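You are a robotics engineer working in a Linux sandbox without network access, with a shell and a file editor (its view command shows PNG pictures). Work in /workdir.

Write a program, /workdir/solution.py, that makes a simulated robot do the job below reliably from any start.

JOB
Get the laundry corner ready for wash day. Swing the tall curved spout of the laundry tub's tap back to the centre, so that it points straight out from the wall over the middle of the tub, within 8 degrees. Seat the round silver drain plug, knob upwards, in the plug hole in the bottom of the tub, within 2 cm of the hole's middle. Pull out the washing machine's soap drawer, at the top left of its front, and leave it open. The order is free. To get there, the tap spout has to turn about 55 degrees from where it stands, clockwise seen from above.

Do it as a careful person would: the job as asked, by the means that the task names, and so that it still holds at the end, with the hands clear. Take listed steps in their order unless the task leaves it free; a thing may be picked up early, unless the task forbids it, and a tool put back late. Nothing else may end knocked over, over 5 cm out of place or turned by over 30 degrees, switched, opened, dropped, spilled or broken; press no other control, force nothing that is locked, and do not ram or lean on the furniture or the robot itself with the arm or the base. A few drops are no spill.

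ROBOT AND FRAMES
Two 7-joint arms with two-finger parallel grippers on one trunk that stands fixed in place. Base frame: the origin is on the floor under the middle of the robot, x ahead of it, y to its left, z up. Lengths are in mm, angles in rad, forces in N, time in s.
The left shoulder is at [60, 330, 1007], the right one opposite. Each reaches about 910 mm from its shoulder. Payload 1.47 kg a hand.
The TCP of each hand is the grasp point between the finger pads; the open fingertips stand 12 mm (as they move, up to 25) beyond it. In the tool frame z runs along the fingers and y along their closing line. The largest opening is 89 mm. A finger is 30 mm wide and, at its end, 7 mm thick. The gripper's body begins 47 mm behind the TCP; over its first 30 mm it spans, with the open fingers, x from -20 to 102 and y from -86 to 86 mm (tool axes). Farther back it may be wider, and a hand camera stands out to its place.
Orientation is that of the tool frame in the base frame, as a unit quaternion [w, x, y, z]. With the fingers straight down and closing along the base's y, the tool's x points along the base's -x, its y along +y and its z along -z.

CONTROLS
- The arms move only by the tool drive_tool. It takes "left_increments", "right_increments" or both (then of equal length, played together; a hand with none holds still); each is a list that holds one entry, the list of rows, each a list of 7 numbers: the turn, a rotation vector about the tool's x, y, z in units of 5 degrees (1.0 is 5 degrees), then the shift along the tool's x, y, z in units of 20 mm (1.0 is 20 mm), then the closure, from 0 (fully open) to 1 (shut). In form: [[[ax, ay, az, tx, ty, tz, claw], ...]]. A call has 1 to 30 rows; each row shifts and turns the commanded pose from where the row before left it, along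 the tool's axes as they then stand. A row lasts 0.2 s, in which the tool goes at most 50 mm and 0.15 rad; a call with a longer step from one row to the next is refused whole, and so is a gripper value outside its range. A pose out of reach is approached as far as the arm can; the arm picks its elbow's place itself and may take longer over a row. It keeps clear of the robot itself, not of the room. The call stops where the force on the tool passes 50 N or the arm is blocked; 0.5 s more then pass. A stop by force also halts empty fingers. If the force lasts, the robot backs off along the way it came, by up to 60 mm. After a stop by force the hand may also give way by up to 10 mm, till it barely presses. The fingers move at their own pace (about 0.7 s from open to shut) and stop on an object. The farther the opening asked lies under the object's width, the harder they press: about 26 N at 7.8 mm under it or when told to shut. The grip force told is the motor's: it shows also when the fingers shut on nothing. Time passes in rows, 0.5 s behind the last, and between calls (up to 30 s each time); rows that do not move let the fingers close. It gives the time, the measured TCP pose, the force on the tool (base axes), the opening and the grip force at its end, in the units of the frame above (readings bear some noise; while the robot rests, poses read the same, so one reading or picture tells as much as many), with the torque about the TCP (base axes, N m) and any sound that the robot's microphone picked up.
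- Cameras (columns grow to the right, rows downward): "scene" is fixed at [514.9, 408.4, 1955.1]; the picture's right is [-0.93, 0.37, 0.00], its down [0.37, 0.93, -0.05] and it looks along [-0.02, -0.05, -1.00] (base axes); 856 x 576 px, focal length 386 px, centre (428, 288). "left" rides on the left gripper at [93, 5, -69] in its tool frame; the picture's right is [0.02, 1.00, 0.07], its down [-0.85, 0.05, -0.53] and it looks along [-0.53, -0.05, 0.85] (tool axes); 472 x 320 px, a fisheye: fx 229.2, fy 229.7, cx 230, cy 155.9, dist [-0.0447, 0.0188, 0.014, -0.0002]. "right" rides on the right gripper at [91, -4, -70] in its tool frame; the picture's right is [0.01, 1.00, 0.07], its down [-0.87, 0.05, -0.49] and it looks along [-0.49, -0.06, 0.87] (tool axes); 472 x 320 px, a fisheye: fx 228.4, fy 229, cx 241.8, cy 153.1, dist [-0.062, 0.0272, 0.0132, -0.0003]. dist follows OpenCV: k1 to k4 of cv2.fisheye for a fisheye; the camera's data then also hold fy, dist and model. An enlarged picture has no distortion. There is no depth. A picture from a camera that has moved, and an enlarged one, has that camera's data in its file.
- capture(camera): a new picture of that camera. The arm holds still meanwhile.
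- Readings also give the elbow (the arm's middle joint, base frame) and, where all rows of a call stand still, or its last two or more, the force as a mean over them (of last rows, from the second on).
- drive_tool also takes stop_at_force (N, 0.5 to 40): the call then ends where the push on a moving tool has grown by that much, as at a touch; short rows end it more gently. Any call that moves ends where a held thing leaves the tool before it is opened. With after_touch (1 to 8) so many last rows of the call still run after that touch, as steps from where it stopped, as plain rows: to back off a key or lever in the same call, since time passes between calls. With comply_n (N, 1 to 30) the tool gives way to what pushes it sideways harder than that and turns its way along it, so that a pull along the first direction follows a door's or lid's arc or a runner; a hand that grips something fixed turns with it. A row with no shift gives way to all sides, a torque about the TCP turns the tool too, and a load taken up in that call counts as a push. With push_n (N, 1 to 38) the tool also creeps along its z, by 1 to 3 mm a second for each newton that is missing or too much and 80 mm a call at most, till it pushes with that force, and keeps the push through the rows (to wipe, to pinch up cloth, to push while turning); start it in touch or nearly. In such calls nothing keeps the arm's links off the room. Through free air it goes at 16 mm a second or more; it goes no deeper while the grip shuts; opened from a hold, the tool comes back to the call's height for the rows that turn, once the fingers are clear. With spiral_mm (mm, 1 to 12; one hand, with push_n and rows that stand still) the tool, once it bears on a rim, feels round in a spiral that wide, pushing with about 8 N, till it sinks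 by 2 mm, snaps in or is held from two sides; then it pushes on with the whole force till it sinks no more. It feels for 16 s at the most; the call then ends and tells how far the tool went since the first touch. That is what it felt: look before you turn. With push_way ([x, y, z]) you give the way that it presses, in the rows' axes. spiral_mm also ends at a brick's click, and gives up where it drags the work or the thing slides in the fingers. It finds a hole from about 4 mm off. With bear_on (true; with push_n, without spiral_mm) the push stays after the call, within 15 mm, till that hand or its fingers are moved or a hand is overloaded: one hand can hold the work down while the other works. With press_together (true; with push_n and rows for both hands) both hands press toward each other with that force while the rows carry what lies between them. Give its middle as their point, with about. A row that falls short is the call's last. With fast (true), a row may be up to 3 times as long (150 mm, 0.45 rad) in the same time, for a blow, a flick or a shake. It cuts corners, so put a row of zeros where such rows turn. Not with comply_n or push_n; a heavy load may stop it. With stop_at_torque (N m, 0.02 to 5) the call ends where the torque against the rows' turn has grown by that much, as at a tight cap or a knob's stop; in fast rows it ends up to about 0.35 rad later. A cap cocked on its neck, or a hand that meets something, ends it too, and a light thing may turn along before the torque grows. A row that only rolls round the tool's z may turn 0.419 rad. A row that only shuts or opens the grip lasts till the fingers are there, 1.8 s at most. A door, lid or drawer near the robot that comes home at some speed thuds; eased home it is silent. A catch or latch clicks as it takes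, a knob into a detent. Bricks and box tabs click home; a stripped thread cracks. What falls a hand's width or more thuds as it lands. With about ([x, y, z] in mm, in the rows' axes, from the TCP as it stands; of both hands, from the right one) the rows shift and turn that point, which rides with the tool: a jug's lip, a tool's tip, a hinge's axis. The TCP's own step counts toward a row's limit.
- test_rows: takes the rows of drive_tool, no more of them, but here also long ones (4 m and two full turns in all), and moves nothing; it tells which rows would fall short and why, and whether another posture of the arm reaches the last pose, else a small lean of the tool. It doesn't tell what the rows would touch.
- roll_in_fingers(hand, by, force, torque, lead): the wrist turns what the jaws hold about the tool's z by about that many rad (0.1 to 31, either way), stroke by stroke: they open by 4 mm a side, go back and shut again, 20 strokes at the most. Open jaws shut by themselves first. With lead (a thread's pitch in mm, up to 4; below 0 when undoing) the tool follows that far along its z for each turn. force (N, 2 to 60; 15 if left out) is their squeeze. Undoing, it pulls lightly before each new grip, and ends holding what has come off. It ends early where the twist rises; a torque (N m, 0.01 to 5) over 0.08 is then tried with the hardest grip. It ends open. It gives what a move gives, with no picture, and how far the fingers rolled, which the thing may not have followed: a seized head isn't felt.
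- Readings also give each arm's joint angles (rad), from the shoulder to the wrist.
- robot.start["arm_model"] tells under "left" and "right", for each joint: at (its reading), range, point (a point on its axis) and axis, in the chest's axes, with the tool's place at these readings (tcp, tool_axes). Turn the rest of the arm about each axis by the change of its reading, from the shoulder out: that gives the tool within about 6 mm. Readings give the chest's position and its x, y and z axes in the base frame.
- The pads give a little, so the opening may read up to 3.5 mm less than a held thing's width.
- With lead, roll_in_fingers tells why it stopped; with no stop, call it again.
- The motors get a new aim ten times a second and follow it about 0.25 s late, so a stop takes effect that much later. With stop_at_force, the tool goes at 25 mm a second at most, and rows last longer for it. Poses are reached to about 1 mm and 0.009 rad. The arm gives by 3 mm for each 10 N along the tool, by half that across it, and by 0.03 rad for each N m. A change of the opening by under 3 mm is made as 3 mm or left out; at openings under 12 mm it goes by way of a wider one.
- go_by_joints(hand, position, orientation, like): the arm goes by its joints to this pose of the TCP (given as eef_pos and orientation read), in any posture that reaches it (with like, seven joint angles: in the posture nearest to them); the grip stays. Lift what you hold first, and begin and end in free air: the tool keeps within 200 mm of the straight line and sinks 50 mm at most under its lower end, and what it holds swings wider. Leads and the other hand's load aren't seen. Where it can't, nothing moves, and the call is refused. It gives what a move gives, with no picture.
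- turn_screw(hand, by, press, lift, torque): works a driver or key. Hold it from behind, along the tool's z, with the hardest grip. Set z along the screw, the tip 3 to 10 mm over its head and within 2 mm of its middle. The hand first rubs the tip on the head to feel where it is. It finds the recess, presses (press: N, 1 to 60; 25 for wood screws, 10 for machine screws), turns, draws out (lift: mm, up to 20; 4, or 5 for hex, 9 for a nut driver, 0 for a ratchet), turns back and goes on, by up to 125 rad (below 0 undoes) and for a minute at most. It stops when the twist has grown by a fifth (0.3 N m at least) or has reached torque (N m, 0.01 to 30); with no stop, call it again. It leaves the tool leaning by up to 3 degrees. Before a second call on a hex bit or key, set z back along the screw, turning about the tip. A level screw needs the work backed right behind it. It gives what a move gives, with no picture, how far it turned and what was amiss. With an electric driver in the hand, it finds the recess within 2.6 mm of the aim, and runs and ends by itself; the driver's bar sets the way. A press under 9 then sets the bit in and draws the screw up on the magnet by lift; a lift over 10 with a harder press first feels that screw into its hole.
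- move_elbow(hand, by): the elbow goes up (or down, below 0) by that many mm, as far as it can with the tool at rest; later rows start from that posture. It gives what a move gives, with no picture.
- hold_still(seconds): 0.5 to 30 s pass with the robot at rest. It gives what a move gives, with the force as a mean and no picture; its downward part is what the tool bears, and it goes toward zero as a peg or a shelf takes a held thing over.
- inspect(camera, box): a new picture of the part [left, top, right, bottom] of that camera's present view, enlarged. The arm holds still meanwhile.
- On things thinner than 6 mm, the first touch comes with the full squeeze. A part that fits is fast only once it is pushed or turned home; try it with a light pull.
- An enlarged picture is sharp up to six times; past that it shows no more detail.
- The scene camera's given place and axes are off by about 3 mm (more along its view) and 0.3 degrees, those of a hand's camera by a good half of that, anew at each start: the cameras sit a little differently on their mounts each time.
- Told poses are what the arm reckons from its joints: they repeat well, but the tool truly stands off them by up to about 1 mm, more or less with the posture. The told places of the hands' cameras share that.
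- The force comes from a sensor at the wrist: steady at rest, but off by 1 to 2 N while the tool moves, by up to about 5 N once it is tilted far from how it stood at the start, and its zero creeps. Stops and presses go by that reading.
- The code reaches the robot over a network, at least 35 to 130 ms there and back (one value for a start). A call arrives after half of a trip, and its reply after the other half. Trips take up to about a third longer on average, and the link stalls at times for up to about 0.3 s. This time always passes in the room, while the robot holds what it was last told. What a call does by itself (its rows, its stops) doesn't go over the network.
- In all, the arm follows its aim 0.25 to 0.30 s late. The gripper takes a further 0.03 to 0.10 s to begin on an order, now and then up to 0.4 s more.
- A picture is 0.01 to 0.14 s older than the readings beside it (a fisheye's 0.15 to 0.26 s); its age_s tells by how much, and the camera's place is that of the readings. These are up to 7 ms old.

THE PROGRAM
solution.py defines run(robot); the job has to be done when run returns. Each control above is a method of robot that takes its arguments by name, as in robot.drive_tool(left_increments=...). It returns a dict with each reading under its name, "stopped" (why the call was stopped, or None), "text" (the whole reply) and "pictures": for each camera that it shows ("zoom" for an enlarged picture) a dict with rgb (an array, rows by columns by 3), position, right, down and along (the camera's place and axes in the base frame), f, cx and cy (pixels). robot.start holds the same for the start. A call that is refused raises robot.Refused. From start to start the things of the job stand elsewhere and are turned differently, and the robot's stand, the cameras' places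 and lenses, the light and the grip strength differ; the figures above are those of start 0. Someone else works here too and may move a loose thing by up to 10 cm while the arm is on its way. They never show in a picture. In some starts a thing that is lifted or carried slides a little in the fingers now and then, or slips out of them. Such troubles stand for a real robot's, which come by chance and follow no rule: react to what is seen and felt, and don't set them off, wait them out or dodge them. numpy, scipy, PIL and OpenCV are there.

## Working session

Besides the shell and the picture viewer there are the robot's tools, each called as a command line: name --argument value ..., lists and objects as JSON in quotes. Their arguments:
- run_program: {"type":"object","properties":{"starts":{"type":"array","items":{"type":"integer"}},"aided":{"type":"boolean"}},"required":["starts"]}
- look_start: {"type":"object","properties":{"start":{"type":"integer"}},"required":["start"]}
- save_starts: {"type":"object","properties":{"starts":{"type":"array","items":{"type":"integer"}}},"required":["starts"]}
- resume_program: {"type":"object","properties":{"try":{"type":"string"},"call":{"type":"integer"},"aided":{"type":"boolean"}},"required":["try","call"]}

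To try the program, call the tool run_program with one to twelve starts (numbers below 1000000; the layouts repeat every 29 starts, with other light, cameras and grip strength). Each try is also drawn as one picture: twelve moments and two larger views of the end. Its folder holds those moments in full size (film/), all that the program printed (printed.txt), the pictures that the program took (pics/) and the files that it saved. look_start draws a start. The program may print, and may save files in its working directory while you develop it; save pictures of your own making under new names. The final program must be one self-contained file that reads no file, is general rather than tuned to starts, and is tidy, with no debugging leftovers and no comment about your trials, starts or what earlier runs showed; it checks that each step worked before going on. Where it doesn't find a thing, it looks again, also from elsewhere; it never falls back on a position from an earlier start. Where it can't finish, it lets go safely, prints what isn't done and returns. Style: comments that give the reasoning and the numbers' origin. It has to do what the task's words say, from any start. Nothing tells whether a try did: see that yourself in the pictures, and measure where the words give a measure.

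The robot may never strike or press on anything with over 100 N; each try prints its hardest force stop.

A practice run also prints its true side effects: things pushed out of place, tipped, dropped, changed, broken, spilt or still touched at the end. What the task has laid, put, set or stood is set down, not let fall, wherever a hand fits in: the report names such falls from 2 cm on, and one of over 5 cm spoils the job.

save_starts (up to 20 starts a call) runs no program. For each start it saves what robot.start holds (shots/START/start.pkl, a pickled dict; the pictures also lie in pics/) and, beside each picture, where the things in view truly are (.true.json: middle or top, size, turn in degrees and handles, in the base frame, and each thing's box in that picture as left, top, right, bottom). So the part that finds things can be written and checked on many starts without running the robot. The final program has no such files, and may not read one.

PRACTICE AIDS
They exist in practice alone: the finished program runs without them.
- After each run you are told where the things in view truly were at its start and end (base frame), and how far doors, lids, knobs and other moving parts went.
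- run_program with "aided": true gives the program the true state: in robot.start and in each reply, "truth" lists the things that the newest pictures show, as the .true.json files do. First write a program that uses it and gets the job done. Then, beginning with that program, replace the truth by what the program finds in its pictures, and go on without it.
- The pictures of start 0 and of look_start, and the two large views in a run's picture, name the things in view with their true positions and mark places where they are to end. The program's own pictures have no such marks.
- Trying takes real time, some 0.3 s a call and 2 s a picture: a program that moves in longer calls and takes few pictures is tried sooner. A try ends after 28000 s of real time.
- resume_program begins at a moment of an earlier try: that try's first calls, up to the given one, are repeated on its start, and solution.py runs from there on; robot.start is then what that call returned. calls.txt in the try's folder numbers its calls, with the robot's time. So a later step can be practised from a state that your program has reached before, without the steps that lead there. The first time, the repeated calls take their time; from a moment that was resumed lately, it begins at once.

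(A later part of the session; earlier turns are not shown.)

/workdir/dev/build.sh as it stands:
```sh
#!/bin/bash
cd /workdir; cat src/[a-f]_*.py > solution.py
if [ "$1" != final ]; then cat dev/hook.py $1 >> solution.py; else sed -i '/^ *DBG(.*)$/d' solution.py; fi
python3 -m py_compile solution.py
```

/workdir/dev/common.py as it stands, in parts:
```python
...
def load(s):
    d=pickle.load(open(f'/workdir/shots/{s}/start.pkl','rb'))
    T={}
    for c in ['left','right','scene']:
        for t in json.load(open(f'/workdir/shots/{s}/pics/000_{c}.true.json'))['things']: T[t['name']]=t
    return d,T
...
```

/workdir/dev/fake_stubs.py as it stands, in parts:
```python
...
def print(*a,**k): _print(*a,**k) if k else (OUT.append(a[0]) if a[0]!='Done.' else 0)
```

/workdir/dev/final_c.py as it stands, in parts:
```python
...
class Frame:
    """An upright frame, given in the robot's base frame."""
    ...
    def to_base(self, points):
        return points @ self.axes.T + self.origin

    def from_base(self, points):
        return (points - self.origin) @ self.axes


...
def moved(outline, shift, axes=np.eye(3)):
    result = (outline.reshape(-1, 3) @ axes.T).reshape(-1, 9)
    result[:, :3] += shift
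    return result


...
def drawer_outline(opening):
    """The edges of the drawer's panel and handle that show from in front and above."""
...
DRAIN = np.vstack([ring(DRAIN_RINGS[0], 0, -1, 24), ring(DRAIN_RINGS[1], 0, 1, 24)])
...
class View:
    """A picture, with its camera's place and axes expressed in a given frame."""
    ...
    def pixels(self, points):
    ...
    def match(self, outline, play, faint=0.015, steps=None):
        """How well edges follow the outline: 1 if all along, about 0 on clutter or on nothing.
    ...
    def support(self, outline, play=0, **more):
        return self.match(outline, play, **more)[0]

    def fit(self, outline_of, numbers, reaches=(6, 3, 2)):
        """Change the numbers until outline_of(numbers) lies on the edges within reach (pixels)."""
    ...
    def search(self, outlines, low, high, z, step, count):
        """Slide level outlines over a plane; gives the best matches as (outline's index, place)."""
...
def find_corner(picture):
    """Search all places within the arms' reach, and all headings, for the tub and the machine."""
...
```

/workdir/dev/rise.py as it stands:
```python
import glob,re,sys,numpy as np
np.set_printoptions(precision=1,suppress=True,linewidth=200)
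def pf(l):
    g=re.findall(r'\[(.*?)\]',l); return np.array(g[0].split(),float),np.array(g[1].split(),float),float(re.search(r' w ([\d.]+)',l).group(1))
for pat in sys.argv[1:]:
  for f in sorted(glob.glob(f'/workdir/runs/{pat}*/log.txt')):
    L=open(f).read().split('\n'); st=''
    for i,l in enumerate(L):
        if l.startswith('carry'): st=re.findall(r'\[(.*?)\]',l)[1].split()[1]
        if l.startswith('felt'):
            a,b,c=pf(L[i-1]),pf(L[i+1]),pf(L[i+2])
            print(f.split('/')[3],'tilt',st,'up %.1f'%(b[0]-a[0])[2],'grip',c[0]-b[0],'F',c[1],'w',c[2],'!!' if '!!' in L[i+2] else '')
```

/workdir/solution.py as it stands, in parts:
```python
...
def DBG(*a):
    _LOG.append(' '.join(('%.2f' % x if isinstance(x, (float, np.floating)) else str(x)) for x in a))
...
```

run_program --starts '[526,305,307,302]'

```text
start 526: the program ran to its end; ended at 156 s after 86 calls; force stops 0; side effects: none; picture: runs/041_start526/film.png
truly, at the start (base frame, mm): tap spout middle [671.0, 762.0, 1122.0], turned to 55.0 degrees (shut 0.0, open 60.0); plug middle [842.0, -98.0, 855.0], turned 114.0 degrees; laundry tub plug hole top [458.0, 661.0, 542.0], turned -49.0 degrees; washing machine soap drawer middle [631.0, 116.0, 761.0], slid to 35.1 (shut 0.0, open 200.0); fuse box cover middle [-216.0, 491.0, 1398.0], turned to -0.0 degrees (shut 0.0, open 100.0)
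truly, at the end (base frame, mm): tap spout middle [604.0, 788.0, 1122.0], turned to -0.3 degrees (shut 0.0, open 60.0); plug middle [459.0, 658.0, 555.0], turned 116.0 degrees; laundry tub plug hole top [458.0, 661.0, 542.0], turned -49.0 degrees; washing machine soap drawer middle [511.0, 12.0, 761.0], slid to 194.2 (shut 0.0, open 200.0); fuse box cover middle [-216.0, 491.0, 1398.0], turned to -0.0 degrees (shut 0.0, open 100.0)
truly, parts that move: tap spout turns from 0 (shut) to 60 (open) degrees: 55 at the start, -0.3 to 55 on the way, -0.3 at the end; washing machine soap drawer slides from 0 (shut) to 200 (open) mm: 35.1 at the start, 35 to 200 on the way, 194.2 at the end; fuse box cover turns from 0 (shut) to 100 (open) degrees: -0 at the start, -0 to -0 on the way, -0 at the end; cold tap turns from 0 (shut) to 85 (open) degrees: 0 at the start, 0 to 0 on the way, 0 at the end; hot tap turns from 0 (shut) to 85 (open) degrees: 0 at the start, 0 to 0 on the way, 0 at the end; washing machine program dial turns from 0 (shut) to 315 (open) degrees: 0 at the start, 0 to 0 on the way, 0 at the end; washing machine door turns from 0 (shut) to 130 (open) degrees: 0 at the start, 0 to 0 on the way, 0 at the end; washing machine power button slides from 0 (shut) to 2 (open) mm: -0 at the start, -0 to -0 on the way, -0 at the end
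Done.

start 305: the program ran to its end; ended at 157 s after 80 calls; force stops 0; side effects: none; picture: runs/041_start305/film.png
truly, at the start (base frame, mm): tap spout middle [723.0, 748.0, 1140.0], turned to 55.0 degrees (shut 0.0, open 60.0); plug middle [752.0, 65.0, 873.0], turned -155.0 degrees; laundry tub plug hole top [506.0, 654.0, 560.0], turned -51.0 degrees; washing machine soap drawer middle [687.0, 126.0, 779.0], slid to 0.0 (shut 0.0, open 200.0); fuse box cover middle [-173.0, 510.0, 1417.0], turned to -0.0 degrees (shut 0.0, open 100.0)
truly, at the end (base frame, mm): tap spout middle [657.0, 777.0, 1140.0], turned to -0.1 degrees (shut 0.0, open 60.0); plug middle [509.0, 657.0, 573.0], turned -172.0 degrees; laundry tub plug hole top [506.0, 654.0, 560.0], turned -51.0 degrees; washing machine soap drawer middle [536.0, 4.0, 779.0], slid to 194.3 (shut 0.0, open 200.0); fuse box cover middle [-173.0, 510.0, 1417.0], turned to -0.0 degrees (shut 0.0, open 100.0)
truly, parts that move: tap spout turns from 0 (shut) to 60 (open) degrees: 55 at the start, -0.1 to 55 on the way, -0.1 at the end; washing machine soap drawer slides from 0 (shut) to 200 (open) mm: 0 at the start, 0 to 200 on the way, 194.3 at the end; fuse box cover turns from 0 (shut) to 100 (open) degrees: -0 at the start, -0 to -0 on the way, -0 at the end; cold tap turns from 0 (shut) to 85 (open) degrees: 0 at the start, 0 to 0 on the way, 0 at the end; hot tap turns from 0 (shut) to 85 (open) degrees: 0 at the start, 0 to 0 on the way, 0 at the end; washing machine program dial turns from 0 (shut) to 315 (open) degrees: 0 at the start, 0 to 0 on the way, 0 at the end; washing machine door turns from 0 (shut) to 130 (open) degrees: 0 at the start, 0 to 0 on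 the way, 0 at the end
Done.

start 307: the program ran to its end; ended at 155 s after 80 calls; force stops 0; side effects: none; picture: runs/041_start307/film.png
truly, at the start (base frame, mm): tap spout middle [675.0, 792.0, 1139.0], turned to 55.0 degrees (shut 0.0, open 60.0); plug middle [847.0, 65.0, 872.0], turned 31.0 degrees; laundry tub plug hole top [456.0, 701.0, 559.0], turned -52.0 degrees; washing machine soap drawer middle [599.0, 146.0, 778.0], slid to 39.2 (shut 0.0, open 200.0)
truly, at the end (base frame, mm): tap spout middle [608.0, 823.0, 1139.0], turned to -1.3 degrees (shut 0.0, open 60.0); plug middle [457.0, 705.0, 572.0], turned 67.0 degrees; laundry tub plug hole top [456.0, 701.0, 559.0], turned -52.0 degrees; washing machine soap drawer middle [477.0, 50.0, 778.0], slid to 194.1 (shut 0.0, open 200.0)
truly, parts that move: tap spout turns from 0 (shut) to 60 (open) degrees: 55 at the start, -1.3 to 55 on the way, -1.3 at the end; washing machine soap drawer slides from 0 (shut) to 200 (open) mm: 39.2 at the start, 39.2 to 200 on the way, 194.1 at the end; cold tap turns from 0 (shut) to 85 (open) degrees: 0 at the start, 0 to 0 on the way, 0 at the end; hot tap turns from 0 (shut) to 85 (open) degrees: 0 at the start, 0 to 0 on the way, 0 at the end; washing machine program dial turns from 0 (shut) to 315 (open) degrees: 0 at the start, 0 to 0 on the way, 0 at the end; washing machine power button slides from 0 (shut) to 2 (open) mm: -0 at the start, -0 to -0 on the way, -0 at the end; washing machine start button slides from 0 (shut) to 2 (open) mm: -0 at the start, -0 to -0 on the way, -0 at the end; washer water valve turns from 0 (shut) to 90 (open) degrees: 0 at the start, 0 to 0 on the way, 0 at the end
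Done.

start 302: the program ran to its end; ended at 191 s after 100 calls; force stops 0; side effects: none; picture: runs/041_start302/film.png
truly, at the start (base frame, mm): tap spout middle [994.0, 343.0, 1137.0], turned to 55.0 degrees (shut 0.0, open 60.0); plug middle [690.0, -474.0, 870.0], turned -91.0 degrees; laundry tub plug hole top [762.0, 383.0, 557.0], turned -84.0 degrees; washing machine soap drawer middle [625.0, -159.0, 776.0], slid to 0.0 (shut 0.0, open 200.0)
truly, at the end (base frame, mm): tap spout middle [955.0, 404.0, 1137.0], turned to -0.5 degrees (shut 0.0, open 60.0); plug middle [766.0, 384.0, 570.0], turned -88.0 degrees; laundry tub plug hole top [762.0, 383.0, 557.0], turned -84.0 degrees; washing machine soap drawer middle [432.0, -179.0, 776.0], slid to 194.1 (shut 0.0, open 200.0)
truly, parts that move: tap spout turns from 0 (shut) to 60 (open) degrees: 55 at the start, -0.5 to 55 on the way, -0.5 at the end; washing machine soap drawer slides from 0 (shut) to 200 (open) mm: 0 at the start, 0 to 200 on the way, 194.1 at the end; hot tap turns from 0 (shut) to 85 (open) degrees: 0 at the start, 0 to 0 on the way, 0 at the end; cold tap turns from 0 (shut) to 85 (open) degrees: 0 at the start, 0 to 0 on the way, 0 at the end; washing machine program dial turns from 0 (shut) to 315 (open) degrees: 0 at the start, 0 to 0 on the way, 0 at the end; washer water valve turns from 0 (shut) to 90 (open) degrees: 0 at the start, 0 to 0 on the way, 0 at the end; washing machine door turns from 0 (shut) to 130 (open) degrees: 0 at the start, 0 to 0 on the way, 0 at the end; washing machine power button slides from 0 (shut) to 2 (open) mm: -0 at the start, -0 to -0 on the way, -0 at the end
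Done.
```

```bash
cd /workdir && python3 dev/rise.py 041; dev/build.sh final && cp solution.py dev/final_d.py && diff dev/final_c.py solution.py; awk 'length>100' solution.py; grep -c "DBG\|truth" solution.py
```

```text
041_start302 tilt 0. up 2.8 grip [-0.1 -0.1 -0.4] F [-0.1  0.   0. ] w 20.4 
041_start302 tilt 7. up 3.2 grip [0.  0.1 0. ] F [ 0.   0.  -0.1] w 19.9 
041_start305 tilt 32. up 3.2 grip [0.1 0.1 0.2] F [0.  0.5 0. ] w 20.3 
041_start307 tilt 60. up 2.6 grip [ 0.  -0.1  0.2] F [-0.1  0.3  1.2] w 20.0 
041_start307 tilt 0. up 2.9 grip [ 0.8 -0.3 -0.1] F [0.2 0.1 0.1] w 20.0 
041_start526 tilt 32. up 2.9 grip [ 0.1 -0.1  0.2] F [-0.2  0.1 -0.1] w 20.4 
041_start526 tilt 0. up 2.3 grip [ 0.   0.  -0.2] F [ 0.1 -0.1  0.1] w 20.0 
916c916
< TIP_GAIN = 1.5  # the fingertips come forward by about this much as they close on the knob
---
> TIP_GAP = 3     # the fingertips come forward by 2 mm as they close, and a pose may be 1 mm off
924c924
<     # The knob is short, so the fingers' lowest corner goes right down onto the disc, as nearly
---
>     # The knob is short, so the fingers' lowest corner goes right down to the disc, as nearly
1016c1016
<         plug = plug + ((body.tool(hand) - grasp)[2, 3] + TIP_GAIN) * Z
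---
>         plug = plug + ((body.tool(hand) - grasp)[2, 3] + TIP_GAP) * Z
0
```

run_program --starts '[600,601,602,603,604,605,606,607,608,609,610,611]'

```text
start 600: the program ran to its end; ended at 133 s after 64 calls; force stops 0; side effects: none; picture: runs/042_start600/film.png
truly, at the start (base frame, mm): tap spout middle [573.0, 850.0, 1120.0], turned to 55.0 degrees (shut 0.0, open 60.0); plug middle [602.0, 226.0, 853.0], turned -138.0 degrees; laundry tub plug hole top [378.0, 717.0, 540.0], turned -40.0 degrees; washing machine soap drawer middle [657.0, 233.0, 760.0], slid to 0.0 (shut 0.0, open 200.0)
truly, at the end (base frame, mm): tap spout middle [503.0, 865.0, 1120.0], turned to 0.0 degrees (shut 0.0, open 60.0); plug middle [379.0, 716.0, 554.0], turned -150.0 degrees; laundry tub plug hole top [378.0, 717.0, 540.0], turned -40.0 degrees; washing machine soap drawer middle [531.0, 83.0, 760.0], slid to 194.9 (shut 0.0, open 200.0)
truly, parts that move: tap spout turns from 0 (shut) to 60 (open) degrees: 55 at the start, 0 to 55 on the way, 0 at the end; washing machine soap drawer slides from 0 (shut) to 200 (open) mm: 0 at the start, 0 to 200 on the way, 194.9 at the end; cold tap turns from 0 (shut) to 85 (open) degrees: 0 at the start, 0 to 0 on the way, 0 at the end; hot tap turns from 0 (shut) to 85 (open) degrees: 0 at the start, 0 to 0 on the way, 0 at the end; washing machine program dial turns from 0 (shut) to 315 (open) degrees: 0 at the start, 0 to 0 on the way, 0 at the end; washing machine power button slides from 0 (shut) to 2 (open) mm: -0 at the start, -0 to -0 on the way, -0 at the end; washing machine door turns from 0 (shut) to 130 (open) degrees: 0 at the start, 0 to 0 on the way, 0 at the end
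Done.

start 601: the program ran to its end; ended at 133 s after 71 calls; force stops 0; side effects: none; picture: runs/042_start601/film.png
truly, at the start (base frame, mm): tap spout middle [722.0, 740.0, 1130.0], turned to 55.0 degrees (shut 0.0, open 60.0); plug middle [759.0, 183.0, 864.0], turned 158.0 degrees; laundry tub plug hole top [509.0, 636.0, 550.0], turned -48.0 degrees; washing machine soap drawer middle [715.0, 117.0, 770.0], slid to 0.0 (shut 0.0, open 200.0); fuse box cover middle [-162.0, 460.0, 1407.0], turned to -0.0 degrees (shut 0.0, open 100.0)
truly, at the end (base frame, mm): tap spout middle [655.0, 765.0, 1130.0], turned to 0.4 degrees (shut 0.0, open 60.0); plug middle [511.0, 636.0, 564.0], turned 163.0 degrees; laundry tub plug hole top [509.0, 636.0, 550.0], turned -48.0 degrees; washing machine soap drawer middle [569.0, -13.0, 770.0], slid to 194.4 (shut 0.0, open 200.0); fuse box cover middle [-162.0, 460.0, 1407.0], turned to -0.0 degrees (shut 0.0, open 100.0)
truly, parts that move: tap spout turns from 0 (shut) to 60 (open) degrees: 55 at the start, 0.4 to 55 on the way, 0.4 at the end; washing machine soap drawer slides from 0 (shut) to 200 (open) mm: 0 at the start, 0 to 200 on the way, 194.4 at the end; fuse box cover turns from 0 (shut) to 100 (open) degrees: -0 at the start, -0 to -0 on the way, -0 at the end; hot tap turns from 0 (shut) to 85 (open) degrees: 0 at the start, 0 to 0 on the way, 0 at the end; cold tap turns from 0 (shut) to 85 (open) degrees: 0 at the start, 0 to 0 on the way, 0 at the end; washing machine program dial turns from 0 (shut) to 315 (open) degrees: 0 at the start, 0 to 0 on the way, 0 at the end; washing machine power button slides from 0 (shut) to 2 (open) mm: -0 at the start, -0 to -0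 on the way, -0 at the end; washing machine door turns from 0 (shut) to 130 (open) degrees: 0 at the start, 0 to 0 on the way, 0 at the end
Done.

start 602: the program ran to its end; ended at 126 s after 62 calls; force stops 0; side effects: none; picture: runs/042_start602/film.png
truly, at the start (base frame, mm): tap spout middle [638.0, 740.0, 1134.0], turned to 55.0 degrees (shut 0.0, open 60.0); plug middle [638.0, 108.0, 868.0], turned 155.0 degrees; laundry tub plug hole top [424.0, 640.0, 554.0], turned -49.0 degrees; washing machine soap drawer middle [599.0, 99.0, 774.0], slid to 28.0 (shut 0.0, open 200.0); fuse box cover middle [-250.0, 475.0, 1411.0], turned to -0.0 degrees (shut 0.0, open 100.0)
truly, at the end (base frame, mm): tap spout middle [572.0, 766.0, 1134.0], turned to 0.5 degrees (shut 0.0, open 60.0); plug middle [422.0, 640.0, 568.0], turned 137.0 degrees; laundry tub plug hole top [424.0, 640.0, 554.0], turned -49.0 degrees; washing machine soap drawer middle [473.0, -9.0, 774.0], slid to 194.2 (shut 0.0, open 200.0)
truly, parts that move: tap spout turns from 0 (shut) to 60 (open) degrees: 55 at the start, 0.5 to 55 on the way, 0.5 at the end; washing machine soap drawer slides from 0 (shut) to 200 (open) mm: 28 at the start, 28 to 200 on the way, 194.2 at the end; fuse box cover turns from 0 (shut) to 100 (open) degrees: -0 at the start, -0 to -0 on the way, -0 at the end; cold tap turns from 0 (shut) to 85 (open) degrees: 0 at the start, 0 to 0 on the way, 0 at the end; hot tap turns from 0 (shut) to 85 (open) degrees: 0 at the start, 0 to 0 on the way, 0 at the end; washing machine program dial turns from 0 (shut) to 315 (open) degrees: 0 at the start, 0 to 0 on the way, 0 at the end; washing machine power button slides from 0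 (shut) to 2 (open) mm: -0 at the start, -0 to -0 on the way, -0 at the end; washing machine door turns from 0 (shut) to 130 (open) degrees: 0 at the start, 0 to 0 on the way, 0 at the end
Done.

start 603: the program ran to its end; ended at 160 s after 85 calls; force stops 0; side effects: none; picture: runs/042_start603/film.png
truly, at the start (base frame, mm): tap spout middle [645.0, 768.0, 1139.0], turned to 55.0 degrees (shut 0.0, open 60.0); plug middle [632.0, 159.0, 873.0], turned 115.0 degrees; laundry tub plug hole top [429.0, 674.0, 559.0], turned -51.0 degrees; washing machine soap drawer middle [611.0, 147.0, 779.0], slid to 0.0 (shut 0.0, open 200.0)
truly, at the end (base frame, mm): tap spout middle [579.0, 797.0, 1139.0], turned to -0.2 degrees (shut 0.0, open 60.0); plug middle [430.0, 676.0, 573.0], turned 135.0 degrees; laundry tub plug hole top [429.0, 674.0, 559.0], turned -51.0 degrees; washing machine soap drawer middle [460.0, 23.0, 779.0], slid to 194.8 (shut 0.0, open 200.0)
truly, parts that move: tap spout turns from 0 (shut) to 60 (open) degrees: 55 at the start, -0.2 to 55 on the way, -0.2 at the end; washing machine soap drawer slides from 0 (shut) to 200 (open) mm: 0 at the start, 0 to 200 on the way, 194.8 at the end; cold tap turns from 0 (shut) to 85 (open) degrees: 0 at the start, 0 to 0 on the way, 0 at the end; hot tap turns from 0 (shut) to 85 (open) degrees: 0 at the start, 0 to 0 on the way, 0 at the end; washing machine program dial turns from 0 (shut) to 315 (open) degrees: 0 at the start, 0 to 0 on the way, 0 at the end; washing machine door turns from 0 (shut) to 130 (open) degrees: 0 at the start, 0 to 0 on the way, 0 at the end
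Done.

start 604: the program ran to its end; ended at 183 s after 98 calls; force stops 0; side effects: none; picture: runs/042_start604/film.png
truly, at the start (base frame, mm): tap spout middle [615.0, 810.0, 1139.0], turned to 55.0 degrees (shut 0.0, open 60.0); plug middle [797.0, 432.0, 872.0], turned 28.0 degrees; laundry tub plug hole top [411.0, 692.0, 559.0], turned -44.0 degrees; washing machine soap drawer middle [653.0, 189.0, 779.0], slid to 0.0 (shut 0.0, open 200.0); fuse box cover middle [-246.0, 467.0, 1416.0], turned to -0.0 degrees (shut 0.0, open 100.0)
truly, at the end (base frame, mm): tap spout middle [546.0, 831.0, 1139.0], turned to -0.2 degrees (shut 0.0, open 60.0); plug middle [408.0, 697.0, 572.0], turned 18.0 degrees; laundry tub plug hole top [411.0, 692.0, 559.0], turned -44.0 degrees; washing machine soap drawer middle [518.0, 50.0, 779.0], slid to 193.8 (shut 0.0, open 200.0)
truly, parts that move: tap spout turns from 0 (shut) to 60 (open) degrees: 55 at the start, -0.2 to 55 on the way, -0.2 at the end; washing machine soap drawer slides from 0 (shut) to 200 (open) mm: 0 at the start, 0 to 200 on the way, 193.8 at the end; fuse box cover turns from 0 (shut) to 100 (open) degrees: -0 at the start, -0 to -0 on the way, -0 at the end; cold tap turns from 0 (shut) to 85 (open) degrees: 0 at the start, 0 to 0 on the way, 0 at the end; hot tap turns from 0 (shut) to 85 (open) degrees: 0 at the start, 0 to 0 on the way, 0 at the end; washing machine program dial turns from 0 (shut) to 315 (open) degrees: 0 at the start, 0 to 0 on the way, 0 at the end; washer water valve turns from 0 (shut) to 90 (open) degrees: 0 at the start, 0 to 0 on the way, 0 at the end; washing machine door turns from 0 (shut) to 130 (open) degrees: 0 at the start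, 0 to 0 on the way, 0 at the end
Done.

start 605: the program ran to its end; ended at 182 s after 106 calls; force stops 0; side effects: none; picture: runs/042_start605/film.png
truly, at the start (base frame, mm): tap spout middle [652.0, 758.0, 1140.0], turned to 55.0 degrees (shut 0.0, open 60.0); plug middle [774.0, -6.0, 873.0], turned -55.0 degrees; laundry tub plug hole top [446.0, 642.0, 560.0], turned -45.0 degrees; washing machine soap drawer middle [657.0, 112.0, 779.0], slid to 34.4 (shut 0.0, open 200.0); fuse box cover middle [-214.0, 427.0, 1416.0], turned to -0.0 degrees (shut 0.0, open 100.0)
truly, at the end (base frame, mm): tap spout middle [585.0, 778.0, 1140.0], turned to 1.3 degrees (shut 0.0, open 60.0); plug middle [451.0, 642.0, 573.0], turned -19.0 degrees; laundry tub plug hole top [446.0, 642.0, 560.0], turned -45.0 degrees; washing machine soap drawer middle [544.0, -2.0, 779.0], slid to 195.1 (shut 0.0, open 200.0)
truly, parts that move: tap spout turns from 0 (shut) to 60 (open) degrees: 55 at the start, 1.3 to 55.2 on the way, 1.3 at the end; washing machine soap drawer slides from 0 (shut) to 200 (open) mm: 34.4 at the start, 33.8 to 200 on the way, 195.1 at the end; fuse box cover turns from 0 (shut) to 100 (open) degrees: -0 at the start, -0 to -0 on the way, -0 at the end; hot tap turns from 0 (shut) to 85 (open) degrees: 0 at the start, 0 to 0 on the way, 0 at the end; cold tap turns from 0 (shut) to 85 (open) degrees: 0 at the start, 0 to 0 on the way, 0 at the end; washing machine program dial turns from 0 (shut) to 315 (open) degrees: 0 at the start, 0 to 0 on the way, 0 at the end; washing machine power button slides from 0 (shut) to 2 (open) mm: -0 at the start, -0 to -0 on the way, -0 at the end; washing machine start button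 slides from 0 (shut) to 2 (open) mm: -0 at the start, -0 to -0 on the way, -0 at the end
Done.

start 606: the program ran to its end; ended at 185 s after 102 calls; force stops 0; side effects: none; picture: runs/042_start606/film.png
truly, at the start (base frame, mm): tap spout middle [611.0, 849.0, 1137.0], turned to 55.0 degrees (shut 0.0, open 60.0); plug middle [839.0, 79.0, 871.0], turned -7.0 degrees; laundry tub plug hole top [420.0, 710.0, 557.0], turned -38.0 degrees; washing machine soap drawer middle [690.0, 205.0, 777.0], slid to 37.1 (shut 0.0, open 200.0); fuse box cover middle [-210.0, 420.0, 1414.0], turned to -0.0 degrees (shut 0.0, open 100.0)
truly, at the end (base frame, mm): tap spout middle [541.0, 862.0, 1137.0], turned to 0.1 degrees (shut 0.0, open 60.0); plug middle [423.0, 713.0, 571.0], turned 16.0 degrees; laundry tub plug hole top [420.0, 710.0, 557.0], turned -38.0 degrees; washing machine soap drawer middle [592.0, 82.0, 777.0], slid to 194.0 (shut 0.0, open 200.0)
truly, parts that move: tap spout turns from 0 (shut) to 60 (open) degrees: 55 at the start, 0.1 to 55 on the way, 0.1 at the end; washing machine soap drawer slides from 0 (shut) to 200 (open) mm: 37.1 at the start, 37.1 to 200 on the way, 194 at the end; fuse box cover turns from 0 (shut) to 100 (open) degrees: -0 at the start, -0 to -0 on the way, -0 at the end; hot tap turns from 0 (shut) to 85 (open) degrees: 0 at the start, 0 to 0 on the way, 0 at the end; cold tap turns from 0 (shut) to 85 (open) degrees: 0 at the start, 0 to 0 on the way, 0 at the end; washing machine program dial turns from 0 (shut) to 315 (open) degrees: 0 at the start, 0 to 0 on the way, 0 at the end; washing machine door turns from 0 (shut) to 130 (open) degrees: 0 at the start, 0 to 0 on the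 way, 0 at the end
Done.

start 607: the program ran to its end; ended at 128 s after 63 calls; force stops 0; side effects: none; picture: runs/042_start607/film.png
truly, at the start (base frame, mm): tap spout middle [693.0, 716.0, 1124.0], turned to 55.0 degrees (shut 0.0, open 60.0); plug middle [787.0, 54.0, 857.0], turned 143.0 degrees; laundry tub plug hole top [478.0, 618.0, 544.0], turned -50.0 degrees; washing machine soap drawer middle [647.0, 74.0, 763.0], slid to 30.5 (shut 0.0, open 200.0)
truly, at the end (base frame, mm): tap spout middle [626.0, 743.0, 1124.0], turned to -0.4 degrees (shut 0.0, open 60.0); plug middle [476.0, 620.0, 557.0], turned 163.0 degrees; laundry tub plug hole top [478.0, 618.0, 544.0], turned -50.0 degrees; washing machine soap drawer middle [521.0, -32.0, 763.0], slid to 194.4 (shut 0.0, open 200.0)
truly, parts that move: tap spout turns from 0 (shut) to 60 (open) degrees: 55 at the start, -0.4 to 55 on the way, -0.4 at the end; washing machine soap drawer slides from 0 (shut) to 200 (open) mm: 30.5 at the start, 30.5 to 200 on the way, 194.4 at the end; cold tap turns from 0 (shut) to 85 (open) degrees: 0 at the start, 0 to 0 on the way, 0 at the end; hot tap turns from 0 (shut) to 85 (open) degrees: 0 at the start, 0 to 0 on the way, 0 at the end; washing machine program dial turns from 0 (shut) to 315 (open) degrees: 0 at the start, 0 to 0 on the way, 0 at the end; washing machine power button slides from 0 (shut) to 2 (open) mm: -0 at the start, -0 to -0 on the way, -0 at the end; washing machine start button slides from 0 (shut) to 2 (open) mm: -0 at the start, -0 to -0 on the way, -0 at the end; washing machine door turns from 0 (shut) to 130 (open) degrees: 0 at the start, 0 to 0 on the way, 0 at the end
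Done.

start 608: the program ran to its end; ended at 127 s after 68 calls; force stops 0; side effects: none; picture: runs/042_start608/film.png
truly, at the start (base frame, mm): tap spout middle [602.0, 792.0, 1121.0], turned to 55.0 degrees (shut 0.0, open 60.0); plug middle [725.0, 7.0, 854.0], turned 135.0 degrees; laundry tub plug hole top [393.0, 682.0, 541.0], turned -47.0 degrees; washing machine soap drawer middle [592.0, 149.0, 761.0], slid to 29.4 (shut 0.0, open 200.0)
truly, at the end (base frame, mm): tap spout middle [535.0, 814.0, 1121.0], turned to 1.1 degrees (shut 0.0, open 60.0); plug middle [398.0, 682.0, 554.0], turned 127.0 degrees; laundry tub plug hole top [393.0, 682.0, 541.0], turned -47.0 degrees; washing machine soap drawer middle [471.0, 35.0, 761.0], slid to 195.1 (shut 0.0, open 200.0)
truly, parts that move: tap spout turns from 0 (shut) to 60 (open) degrees: 55 at the start, 1.1 to 56.1 on the way, 1.1 at the end; washing machine soap drawer slides from 0 (shut) to 200 (open) mm: 29.4 at the start, 28.8 to 200 on the way, 195.1 at the end; hot tap turns from 0 (shut) to 85 (open) degrees: 0 at the start, 0 to 0 on the way, 0 at the end; cold tap turns from 0 (shut) to 85 (open) degrees: 0 at the start, 0 to 0 on the way, 0 at the end; washing machine program dial turns from 0 (shut) to 315 (open) degrees: 0 at the start, 0 to 0 on the way, 0 at the end; washing machine door turns from 0 (shut) to 130 (open) degrees: 0 at the start, 0 to 0 on the way, 0 at the end; washing machine power button slides from 0 (shut) to 2 (open) mm: -0 at the start, -0 to -0 on the way, -0 at the end
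Done.

start 609: the program ran to its end; ended at 131 s after 72 calls; force stops 0; side effects: none; picture: runs/042_start609/film.png
truly, at the start (base frame, mm): tap spout middle [665.0, 800.0, 1133.0], turned to 55.0 degrees (shut 0.0, open 60.0); plug middle [760.0, 350.0, 866.0], turned -149.0 degrees; laundry tub plug hole top [457.0, 690.0, 553.0], turned -46.0 degrees; washing machine soap drawer middle [679.0, 177.0, 772.0], slid to 0.0 (shut 0.0, open 200.0)
truly, at the end (base frame, mm): tap spout middle [598.0, 823.0, 1133.0], turned to 0.6 degrees (shut 0.0, open 60.0); plug middle [462.0, 688.0, 566.0], turned -150.0 degrees; laundry tub plug hole top [457.0, 690.0, 553.0], turned -46.0 degrees; washing machine soap drawer middle [538.0, 43.0, 772.0], slid to 194.5 (shut 0.0, open 200.0)
truly, parts that move: tap spout turns from 0 (shut) to 60 (open) degrees: 55 at the start, 0.6 to 55.6 on the way, 0.6 at the end; washing machine soap drawer slides from 0 (shut) to 200 (open) mm: 0 at the start, 0 to 200 on the way, 194.5 at the end; cold tap turns from 0 (shut) to 85 (open) degrees: 0 at the start, 0 to 0 on the way, 0 at the end; hot tap turns from 0 (shut) to 85 (open) degrees: 0 at the start, 0 to 0 on the way, 0 at the end; washing machine program dial turns from 0 (shut) to 315 (open) degrees: 0 at the start, 0 to 0 on the way, 0 at the end; washing machine power button slides from 0 (shut) to 2 (open) mm: -0 at the start, -0 to -0 on the way, -0 at the end; washing machine door turns from 0 (shut) to 130 (open) degrees: 0 at the start, 0 to 0 on the way, 0 at the end
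Done.

start 610: the program ran to its end; ended at 222 s after 122 calls; force stops 2, the hardest at 100 N; side effects: none; picture: runs/042_start610/film.png
truly, at the start (base frame, mm): tap spout middle [762.0, 696.0, 1137.0], turned to 55.0 degrees (shut 0.0, open 60.0); plug middle [828.0, -80.0, 870.0], turned 37.0 degrees; laundry tub plug hole top [546.0, 600.0, 557.0], turned -50.0 degrees; washing machine soap drawer middle [712.0, 57.0, 776.0], slid to 26.6 (shut 0.0, open 200.0)
truly, at the end (base frame, mm): tap spout middle [696.0, 723.0, 1137.0], turned to 0.7 degrees (shut 0.0, open 60.0); plug middle [551.0, 601.0, 570.0], turned 59.0 degrees; laundry tub plug hole top [546.0, 600.0, 557.0], turned -50.0 degrees; washing machine soap drawer middle [582.0, -51.0, 776.0], slid to 194.6 (shut 0.0, open 200.0)
truly, parts that move: tap spout turns from 0 (shut) to 60 (open) degrees: 55 at the start, 0.7 to 56.1 on the way, 0.7 at the end; washing machine soap drawer slides from 0 (shut) to 200 (open) mm: 26.6 at the start, -0 to 200 on the way, 194.6 at the end; cold tap turns from 0 (shut) to 85 (open) degrees: 0 at the start, 0 to 0 on the way, 0 at the end; hot tap turns from 0 (shut) to 85 (open) degrees: 0 at the start, 0 to 0 on the way, 0 at the end; washing machine program dial turns from 0 (shut) to 315 (open) degrees: 0 at the start, 0 to 0 on the way, 0 at the end; washing machine power button slides from 0 (shut) to 2 (open) mm: -0 at the start, -0 to -0 on the way, -0 at the end; washing machine start button slides from 0 (shut) to 2 (open) mm: -0 at the start, -0 to -0 on the way, -0 at the end; washing machine door turns from 0 (shut) to 130 (open) degrees: 0 at the start, 0 to 0 on the way, 0 at the end
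Setback: the right arm was stopped on its way (stopped (right hand): the force on the tool passed its limit at 100 N (the readings are from after the stop); the commanded pose is now the measured one).
Setback: the right arm was stopped on its way (stopped (right hand): the force on the tool passed its limit at 85 N (the readings are from after the stop); the commanded pose is now the measured one).
Done.

start 611: the program ran to its end; ended at 214 s after 128 calls; force stops 0; side effects: none; picture: runs/042_start611/film.png
truly, at the start (base frame, mm): tap spout middle [981.0, 222.0, 1124.0], turned to 55.0 degrees (shut 0.0, open 60.0); plug middle [690.0, -284.0, 857.0], turned 86.0 degrees; laundry tub plug hole top [752.0, 280.0, 544.0], turned -89.0 degrees; washing machine soap drawer middle [573.0, -249.0, 763.0], slid to 0.0 (shut 0.0, open 200.0)
truly, at the end (base frame, mm): tap spout middle [946.0, 284.0, 1124.0], turned to 0.8 degrees (shut 0.0, open 60.0); plug middle [751.0, 279.0, 557.0], turned 103.0 degrees; laundry tub plug hole top [752.0, 280.0, 544.0], turned -89.0 degrees; washing machine soap drawer middle [378.0, -254.0, 763.0], slid to 194.7 (shut 0.0, open 200.0)
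truly, parts that move: tap spout turns from 0 (shut) to 60 (open) degrees: 55 at the start, 0.8 to 55 on the way, 0.8 at the end; washing machine soap drawer slides from 0 (shut) to 200 (open) mm: 0 at the start, 0 to 200 on the way, 194.7 at the end; hot tap turns from 0 (shut) to 85 (open) degrees: 0 at the start, 0 to 0 on the way, 0 at the end; cold tap turns from 0 (shut) to 85 (open) degrees: 0 at the start, 0 to 0 on the way, 0 at the end; washing machine program dial turns from 0 (shut) to 315 (open) degrees: 0 at the start, 0 to 0 on the way, 0 at the end; washing machine door turns from 0 (shut) to 130 (open) degrees: 0 at the start, 0 to 0 on the way, 0 at the end
Setback: the plug slipped out of the fingers.
Done.
```

View /workdir/runs/042_start610/film.png

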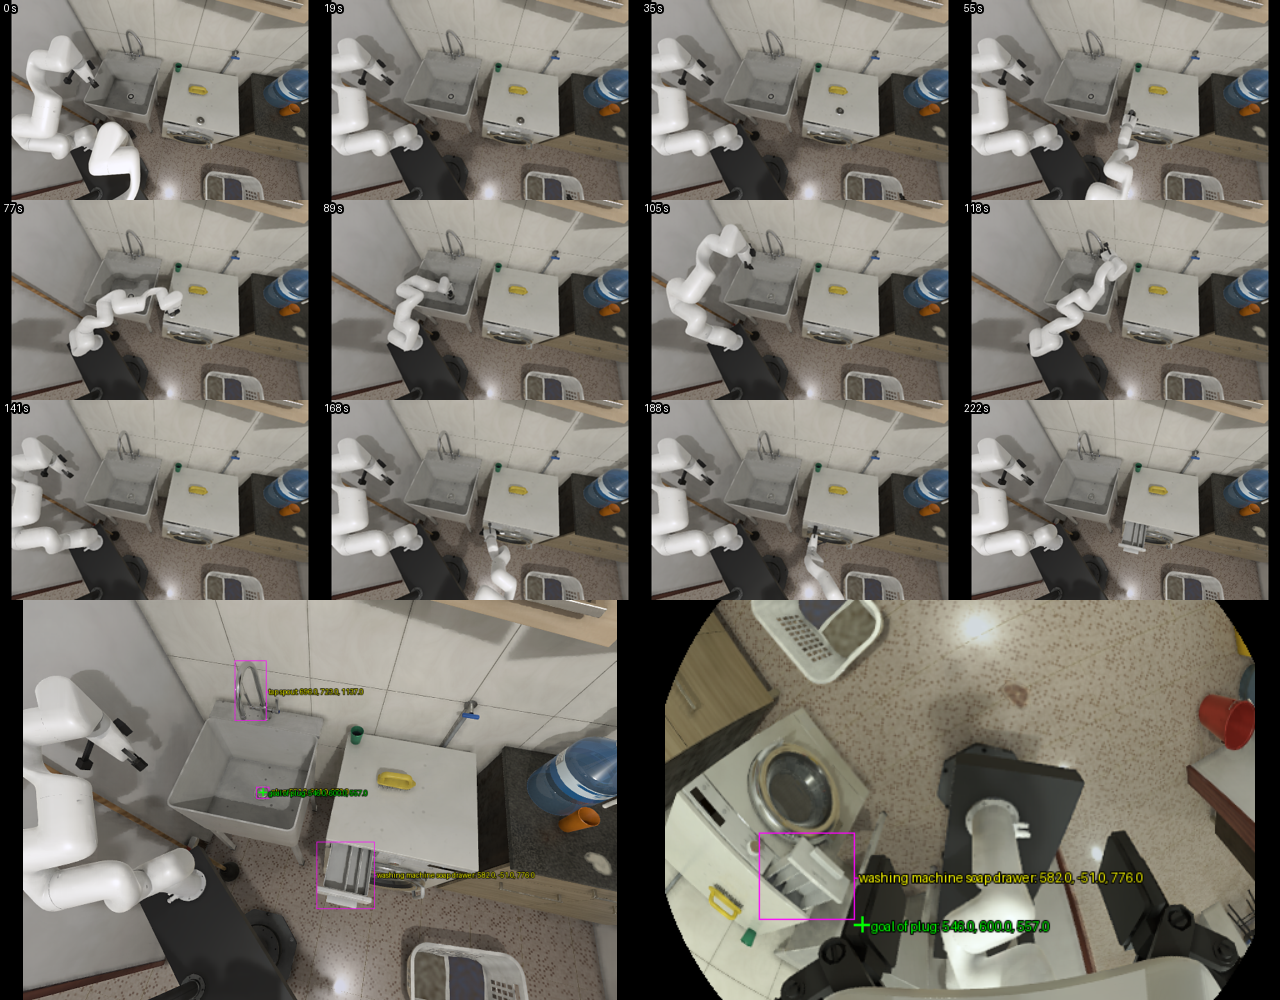

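```bash
cd /workdir && python3 - <<'EOF'
L=[l.split() for l in open(f'runs/042_start610/calls.txt')]; t=0; o=[]
for l in L:
    o.append(f"{l[0]}{l[3][0]}@{float(l[1]):.0f}:{float(l[1])-t:.1f}"); t=float(l[1])
print(' '.join(o))
EOF
ls runs/042_start610/pics | grep png | tr '\n' ' '; ls runs/042_start610/film
```

```text
1g@4:4.0 2g@6:1.8 3g@8:1.8 4g@10:2.1 5i@10:0.1 6g@12:2.5 7i@12:0.1 8g@15:2.8 9i@15:0.1 10g@19:4.0 11g@21:1.5 12i@21:0.1 13d@22:1.4 14i@22:0.1 15d@24:1.7 16d@26:1.4 17d@27:1.7 18g@29:1.5 19g@30:1.5 20i@30:0.1 21g@35:4.6 22g@37:2.0 23i@37:0.1 24d@39:2.2 25i@39:0.1 26d@41:1.6 27d@44:3.6 28d@45:0.8 29d@47:1.7 30d@48:1.4 31d@50:2.0 32d@51:0.8 33d@55:3.4 34d@56:1.6 35d@58:1.4 36d@59:1.7 37i@59:0.1 38g@65:5.3 39g@66:1.7 40g@69:2.3 41g@71:2.6 42g@73:1.7 43i@73:0.1 44d@75:2.3 45i@76:0.1 46d@77:1.3 47d@80:3.6 48d@81:0.9 49d@83:1.6 50d@84:1.5 51d@88:4.1 52d@89:0.9 53d@92:3.1 54d@94:1.7 55d@96:1.6 56d@97:1.6 57i@98:0.1 58g@99:1.8 59g@101:1.6 60i@101:0.1 61g@105:4.3 62g@107:1.7 63g@109:2.3 64g@111:1.6 65d@116:5.6 66d@118:1.8 67d@124:5.4 68d@126:2.1 69d@128:2.3 70d@130:1.6 71g@134:4.2 72g@136:1.7 73g@137:1.7 74g@139:1.3 75g@140:1.3 76g@141:1.3 77g@142:1.2 78i@143:0.2 79g@146:3.3 80g@149:2.8 81i@149:0.1 82g@151:2.5 83g@153:1.3 84g@154:1.4 85g@156:2.3 86g@159:2.3 87g@160:1.2 88i@160:0.1 89g@162:2.6 90g@164:1.3 91g@166:2.1 92g@168:2.0 93g@170:1.7 94i@170:0.1 95g@172:2.5 96g@174:1.3 97g@175:1.4 98g@176:1.3 99g@178:1.6 100g@179:1.5 101g@181:1.9 102d@183:1.7 103d@188:4.6 104d@190:2.5 105d@195:4.8 106d@199:4.3 107d@200:0.8 108d@202:2.5 109d@204:1.2 110d@205:1.7 111g@208:2.4 112g@209:1.6 113g@211:2.1 114g@213:1.4 115i@213:0.1 116g@216:2.6 117g@217:1.9 118g@219:1.6 119g@221:2.2 120i@221:0.1 121i@222:0.2 122i@222:0.3
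000_left.png 000_right.png 000_scene.png 006_zoom.png 009_zoom.png 011_zoom.png 015_zoom.png 017_zoom.png 024_zoom.png 028_zoom.png 030_zoom.png 045_zoom.png 053_zoom.png 055_zoom.png 071_zoom.png 075_zoom.png 099_zoom.png 103_zoom.png 111_zoom.png 118_zoom.png 143_zoom.png 148_zoom.png 149_zoom.png 150_zoom.png 00_0s.png
01_19s.png
02_35s.png
03_55s.png
04_77s.png
05_89s.png
06_105s.png
07_118s.png
08_141s.png
09_168s.png
10_188s.png
11_222s.png
```

```bash
cd /workdir && cat > dev/t_610.py <<'EOF'
import sys, json, numpy as np, cv2
sys.path.insert(0,'/workdir/dev')
from final_d import *
from PIL import Image
np.set_printoptions(precision=2, suppress=True, linewidth=200)
D='/workdir/runs/042_start610/pics/'
def P(n):
    p=json.load(open(D+n+'.json')); p['rgb']=np.array(Image.open(D+n+'.png').convert('RGB')); return p
frame,s=find_corner(P('000_scene')); print(frame.numbers,s)
v=View(P('009_zoom'),frame)
(_,place),=v.search([DRAIN],(-70,-70),(70,70),0,1.5,1)
place=v.fit(lambda n: moved(DRAIN,n),place); print(place,v.support(moved(DRAIN,place)))
F=Frame(*frame.to_base(place),frame.numbers[3]); print(F.numbers, F.from_base(np.array([712,57,776.])))
ims=[]
for n in ('103_zoom','111_zoom','118_zoom'):
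    v=View(P(n),F); vals=np.arange(-12,215)
    m=[v.match(drawer_outline(o),4,steps=[2.5*X,Z]) for o in vals]; sup=np.array([a for a,_ in m])
    pk=[i for i in range(0,len(vals)-1) if sup[i]>=sup[max(0,i-5):i+6].max() and sup[i]>0.3]
    print(n,v.eye,[(int(vals[i]),round(float(sup[i]),2),m[i][1].round(0).tolist()) for i in pk])
    o=vals[sup.argmax()]
    im=np.ascontiguousarray(v.rgb.astype(np.uint8))
    for x,y in (v.pixels(drawer_outline(o)[:,:3]+m[sup.argmax()][1])+0.5): cv2.circle(im,(int(x),int(y)),1,(255,0,0),-1)
    ims.append(im)
H=max(i.shape[0] for i in ims)
Image.fromarray(np.hstack([np.pad(i,((0,H-i.shape[0]),(0,0),(0,0))) for i in ims])).save('/tmp/z.png')
EOF
OMP_NUM_THREADS=1 python3 dev/t_610.py
cat > solution.py <<'EOF'
def run(robot):
    s = robot.start
    print("\n".join(l for l in s["text"].split("\n") if not l.startswith(("left", "chest"))))
EOF
```

```text
[541.05 596.82 551.73 -50.14] 0.8347791897001139
[3.76 8.01 6.82] 0.9820511662763457
[549.61 599.08 558.55 -50.14] [ 520.17 -222.82  217.45]
103_zoom [ 520.61 -423.7   417.85] [(31, 0.5, [-5.0, 0.0, 0.0]), (93, 0.33, [10.0, 0.0, -1.0])]
111_zoom [ 519.96 -434.62  416.05] [(7, 0.66, [-2.0, 0.0, -4.0]), (24, 0.32, [10.0, 0.0, 4.0]), (102, 0.34, [10.0, 0.0, -4.0])]
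118_zoom [ 520.28 -423.94  417.05] [(-2, 0.38, [0.0, 0.0, 3.0]), (8, 0.65, [-2.0, 0.0, -3.0]), (94, 0.38, [10.0, 0.0, -4.0])]
```

View /tmp/z.png

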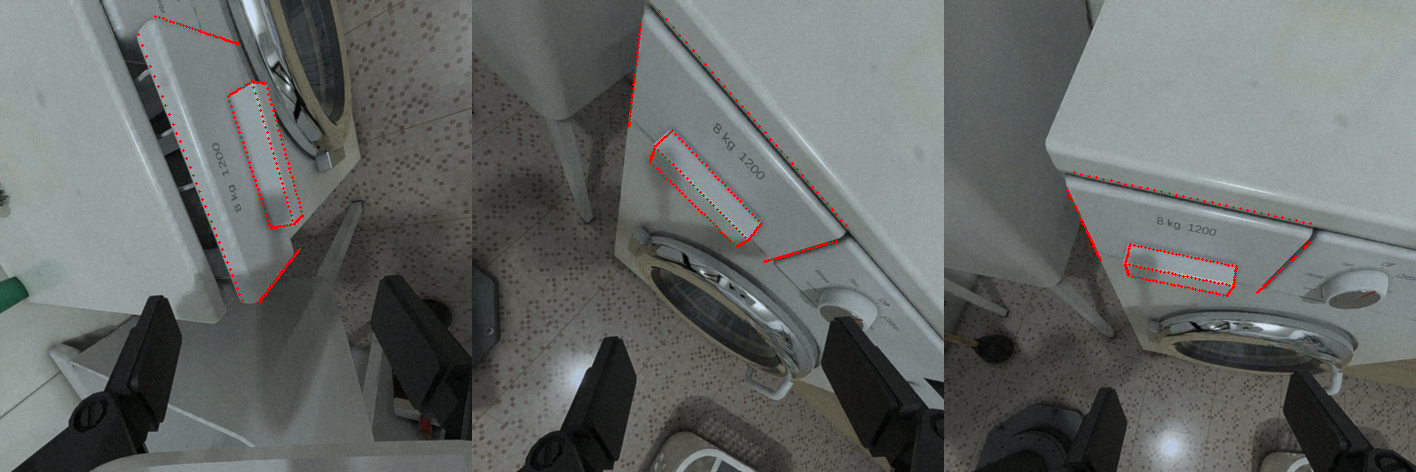

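resume_program --try "042_start610" --call 84

```text
start 610: the program ran to its end; ended at 154 s after 0 calls; force stops 0; side effects: none; picture: runs/043_start610/film.png
truly, at the start (base frame, mm): tap spout middle [762.0, 696.0, 1137.0], turned to 55.0 degrees (shut 0.0, open 60.0); plug middle [828.0, -80.0, 870.0], turned 37.0 degrees; laundry tub plug hole top [546.0, 600.0, 557.0], turned -50.0 degrees; washing machine soap drawer middle [712.0, 57.0, 776.0], slid to 26.6 (shut 0.0, open 200.0)
truly, at the end (base frame, mm): tap spout middle [696.0, 723.0, 1137.0], turned to 0.7 degrees (shut 0.0, open 60.0); plug middle [551.0, 601.0, 570.0], turned 59.0 degrees; laundry tub plug hole top [546.0, 600.0, 557.0], turned -50.0 degrees; washing machine soap drawer middle [712.0, 57.0, 776.0], slid to 26.6 (shut 0.0, open 200.0); washing machine program dial middle [777.0, -124.0, 783.0], turned to 0.0 degrees (shut 0.0, open 315.0); washing machine door middle [787.0, -124.0, 449.0], turned to 0.0 degrees (shut 0.0, open 130.0); fuse box cover middle [-132.0, 448.0, 1413.0], turned to -0.0 degrees (shut 0.0, open 100.0); scrubbing brush middle [990.0, 116.0, 899.0], turned -48.0 degrees
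truly, parts that move: tap spout turns from 0 (shut) to 60 (open) degrees: 55 at the start, 0.7 to 56.1 on the way, 0.7 at the end; washing machine soap drawer slides from 0 (shut) to 200 (open) mm: 26.6 at the start, 26.6 to 26.6 on the way, 26.6 at the end; cold tap turns from 0 (shut) to 85 (open) degrees: 0 at the start, 0 to 0 on the way, 0 at the end; hot tap turns from 0 (shut) to 85 (open) degrees: 0 at the start, 0 to 0 on the way, 0 at the end; washing machine program dial turns from 0 (shut) to 315 (open) degrees: 0 at the start, 0 to 0 on the way, 0 at the end; washing machine door turns from 0 (shut) to 130 (open) degrees: 0 at the start, 0 to 0 on the way, 0 at the end; fuse box cover turns from 0 (shut) to 100 (open) degrees: -0 at the start, -0 to -0 on the way, -0 at the end
time: 154.0
right_eef_pos: [656.9, -134.6, 752.4]
right_orientation: [-0.465, 0.835, -0.204, 0.213]
right_wrist_force: [-0.1, 0.0, 0.2]
right_wrist_torque: [0.03, 0.02, -0.02]
right_width: 88.8
right_finger_force: 0.0
right_joint angles: [-0.412, 1.108, 0.442, 1.845, -1.192, -0.623, 1.442]
right_elbow: [328.9, -423.2, 1095.0]
```

resume_program --try "042_start610" --call 85

```text
start 610: the program ran to its end; ended at 159 s after 0 calls; force stops 0; side effects: none; picture: runs/044_start610/film.png
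truly, at the start (base frame, mm): tap spout middle [762.0, 696.0, 1137.0], turned to 55.0 degrees (shut 0.0, open 60.0); plug middle [828.0, -80.0, 870.0], turned 37.0 degrees; laundry tub plug hole top [546.0, 600.0, 557.0], turned -50.0 degrees; washing machine soap drawer middle [712.0, 57.0, 776.0], slid to 26.6 (shut 0.0, open 200.0)
truly, at the end (base frame, mm): tap spout middle [696.0, 723.0, 1137.0], turned to 0.7 degrees (shut 0.0, open 60.0); plug middle [551.0, 601.0, 570.0], turned 59.0 degrees; laundry tub plug hole top [546.0, 600.0, 557.0], turned -50.0 degrees; washing machine soap drawer middle [729.0, 71.0, 776.0], slid to 3.8 (shut 0.0, open 200.0); washing machine program dial middle [777.0, -124.0, 783.0], turned to 0.0 degrees (shut 0.0, open 315.0); washing machine door middle [787.0, -124.0, 449.0], turned to 0.0 degrees (shut 0.0, open 130.0); scrubbing brush middle [990.0, 116.0, 899.0], turned -48.0 degrees
truly, parts that move: tap spout turns from 0 (shut) to 60 (open) degrees: 55 at the start, 0.7 to 55 on the way, 0.7 at the end; washing machine soap drawer slides from 0 (shut) to 200 (open) mm: 26.6 at the start, 3.8 to 26.6 on the way, 3.8 at the end; washing machine program dial turns from 0 (shut) to 315 (open) degrees: 0 at the start, 0 to 0 on the way, 0 at the end; washing machine power button slides from 0 (shut) to 2 (open) mm: -0 at the start, -0 to -0 on the way, -0 at the end; washing machine door turns from 0 (shut) to 130 (open) degrees: 0 at the start, 0 to 0 on the way, 0 at the end; washing machine start button slides from 0 (shut) to 2 (open) mm: -0 at the start, -0 to -0 on the way, -0 at the end
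time: 158.6
right_eef_pos: [607.0, -67.2, 764.3]
right_orientation: [0.674, -0.674, 0.214, -0.213]
right_wrist_force: [0.2, 0.0, 0.4]
right_wrist_torque: [0.02, 0.03, 0.0]
right_width: 88.8
right_finger_force: 0.0
right_joint angles: [1.529, 1.871, -1.082, 2.122, -2.644, 1.684, -0.229]
right_elbow: [117.9, -60.2, 897.0]
```

save_starts --starts '[610]'

```text
shots/610: start.pkl, pics/000_scene.true.json, pics/000_right.true.json, pics/000_left.true.json
```

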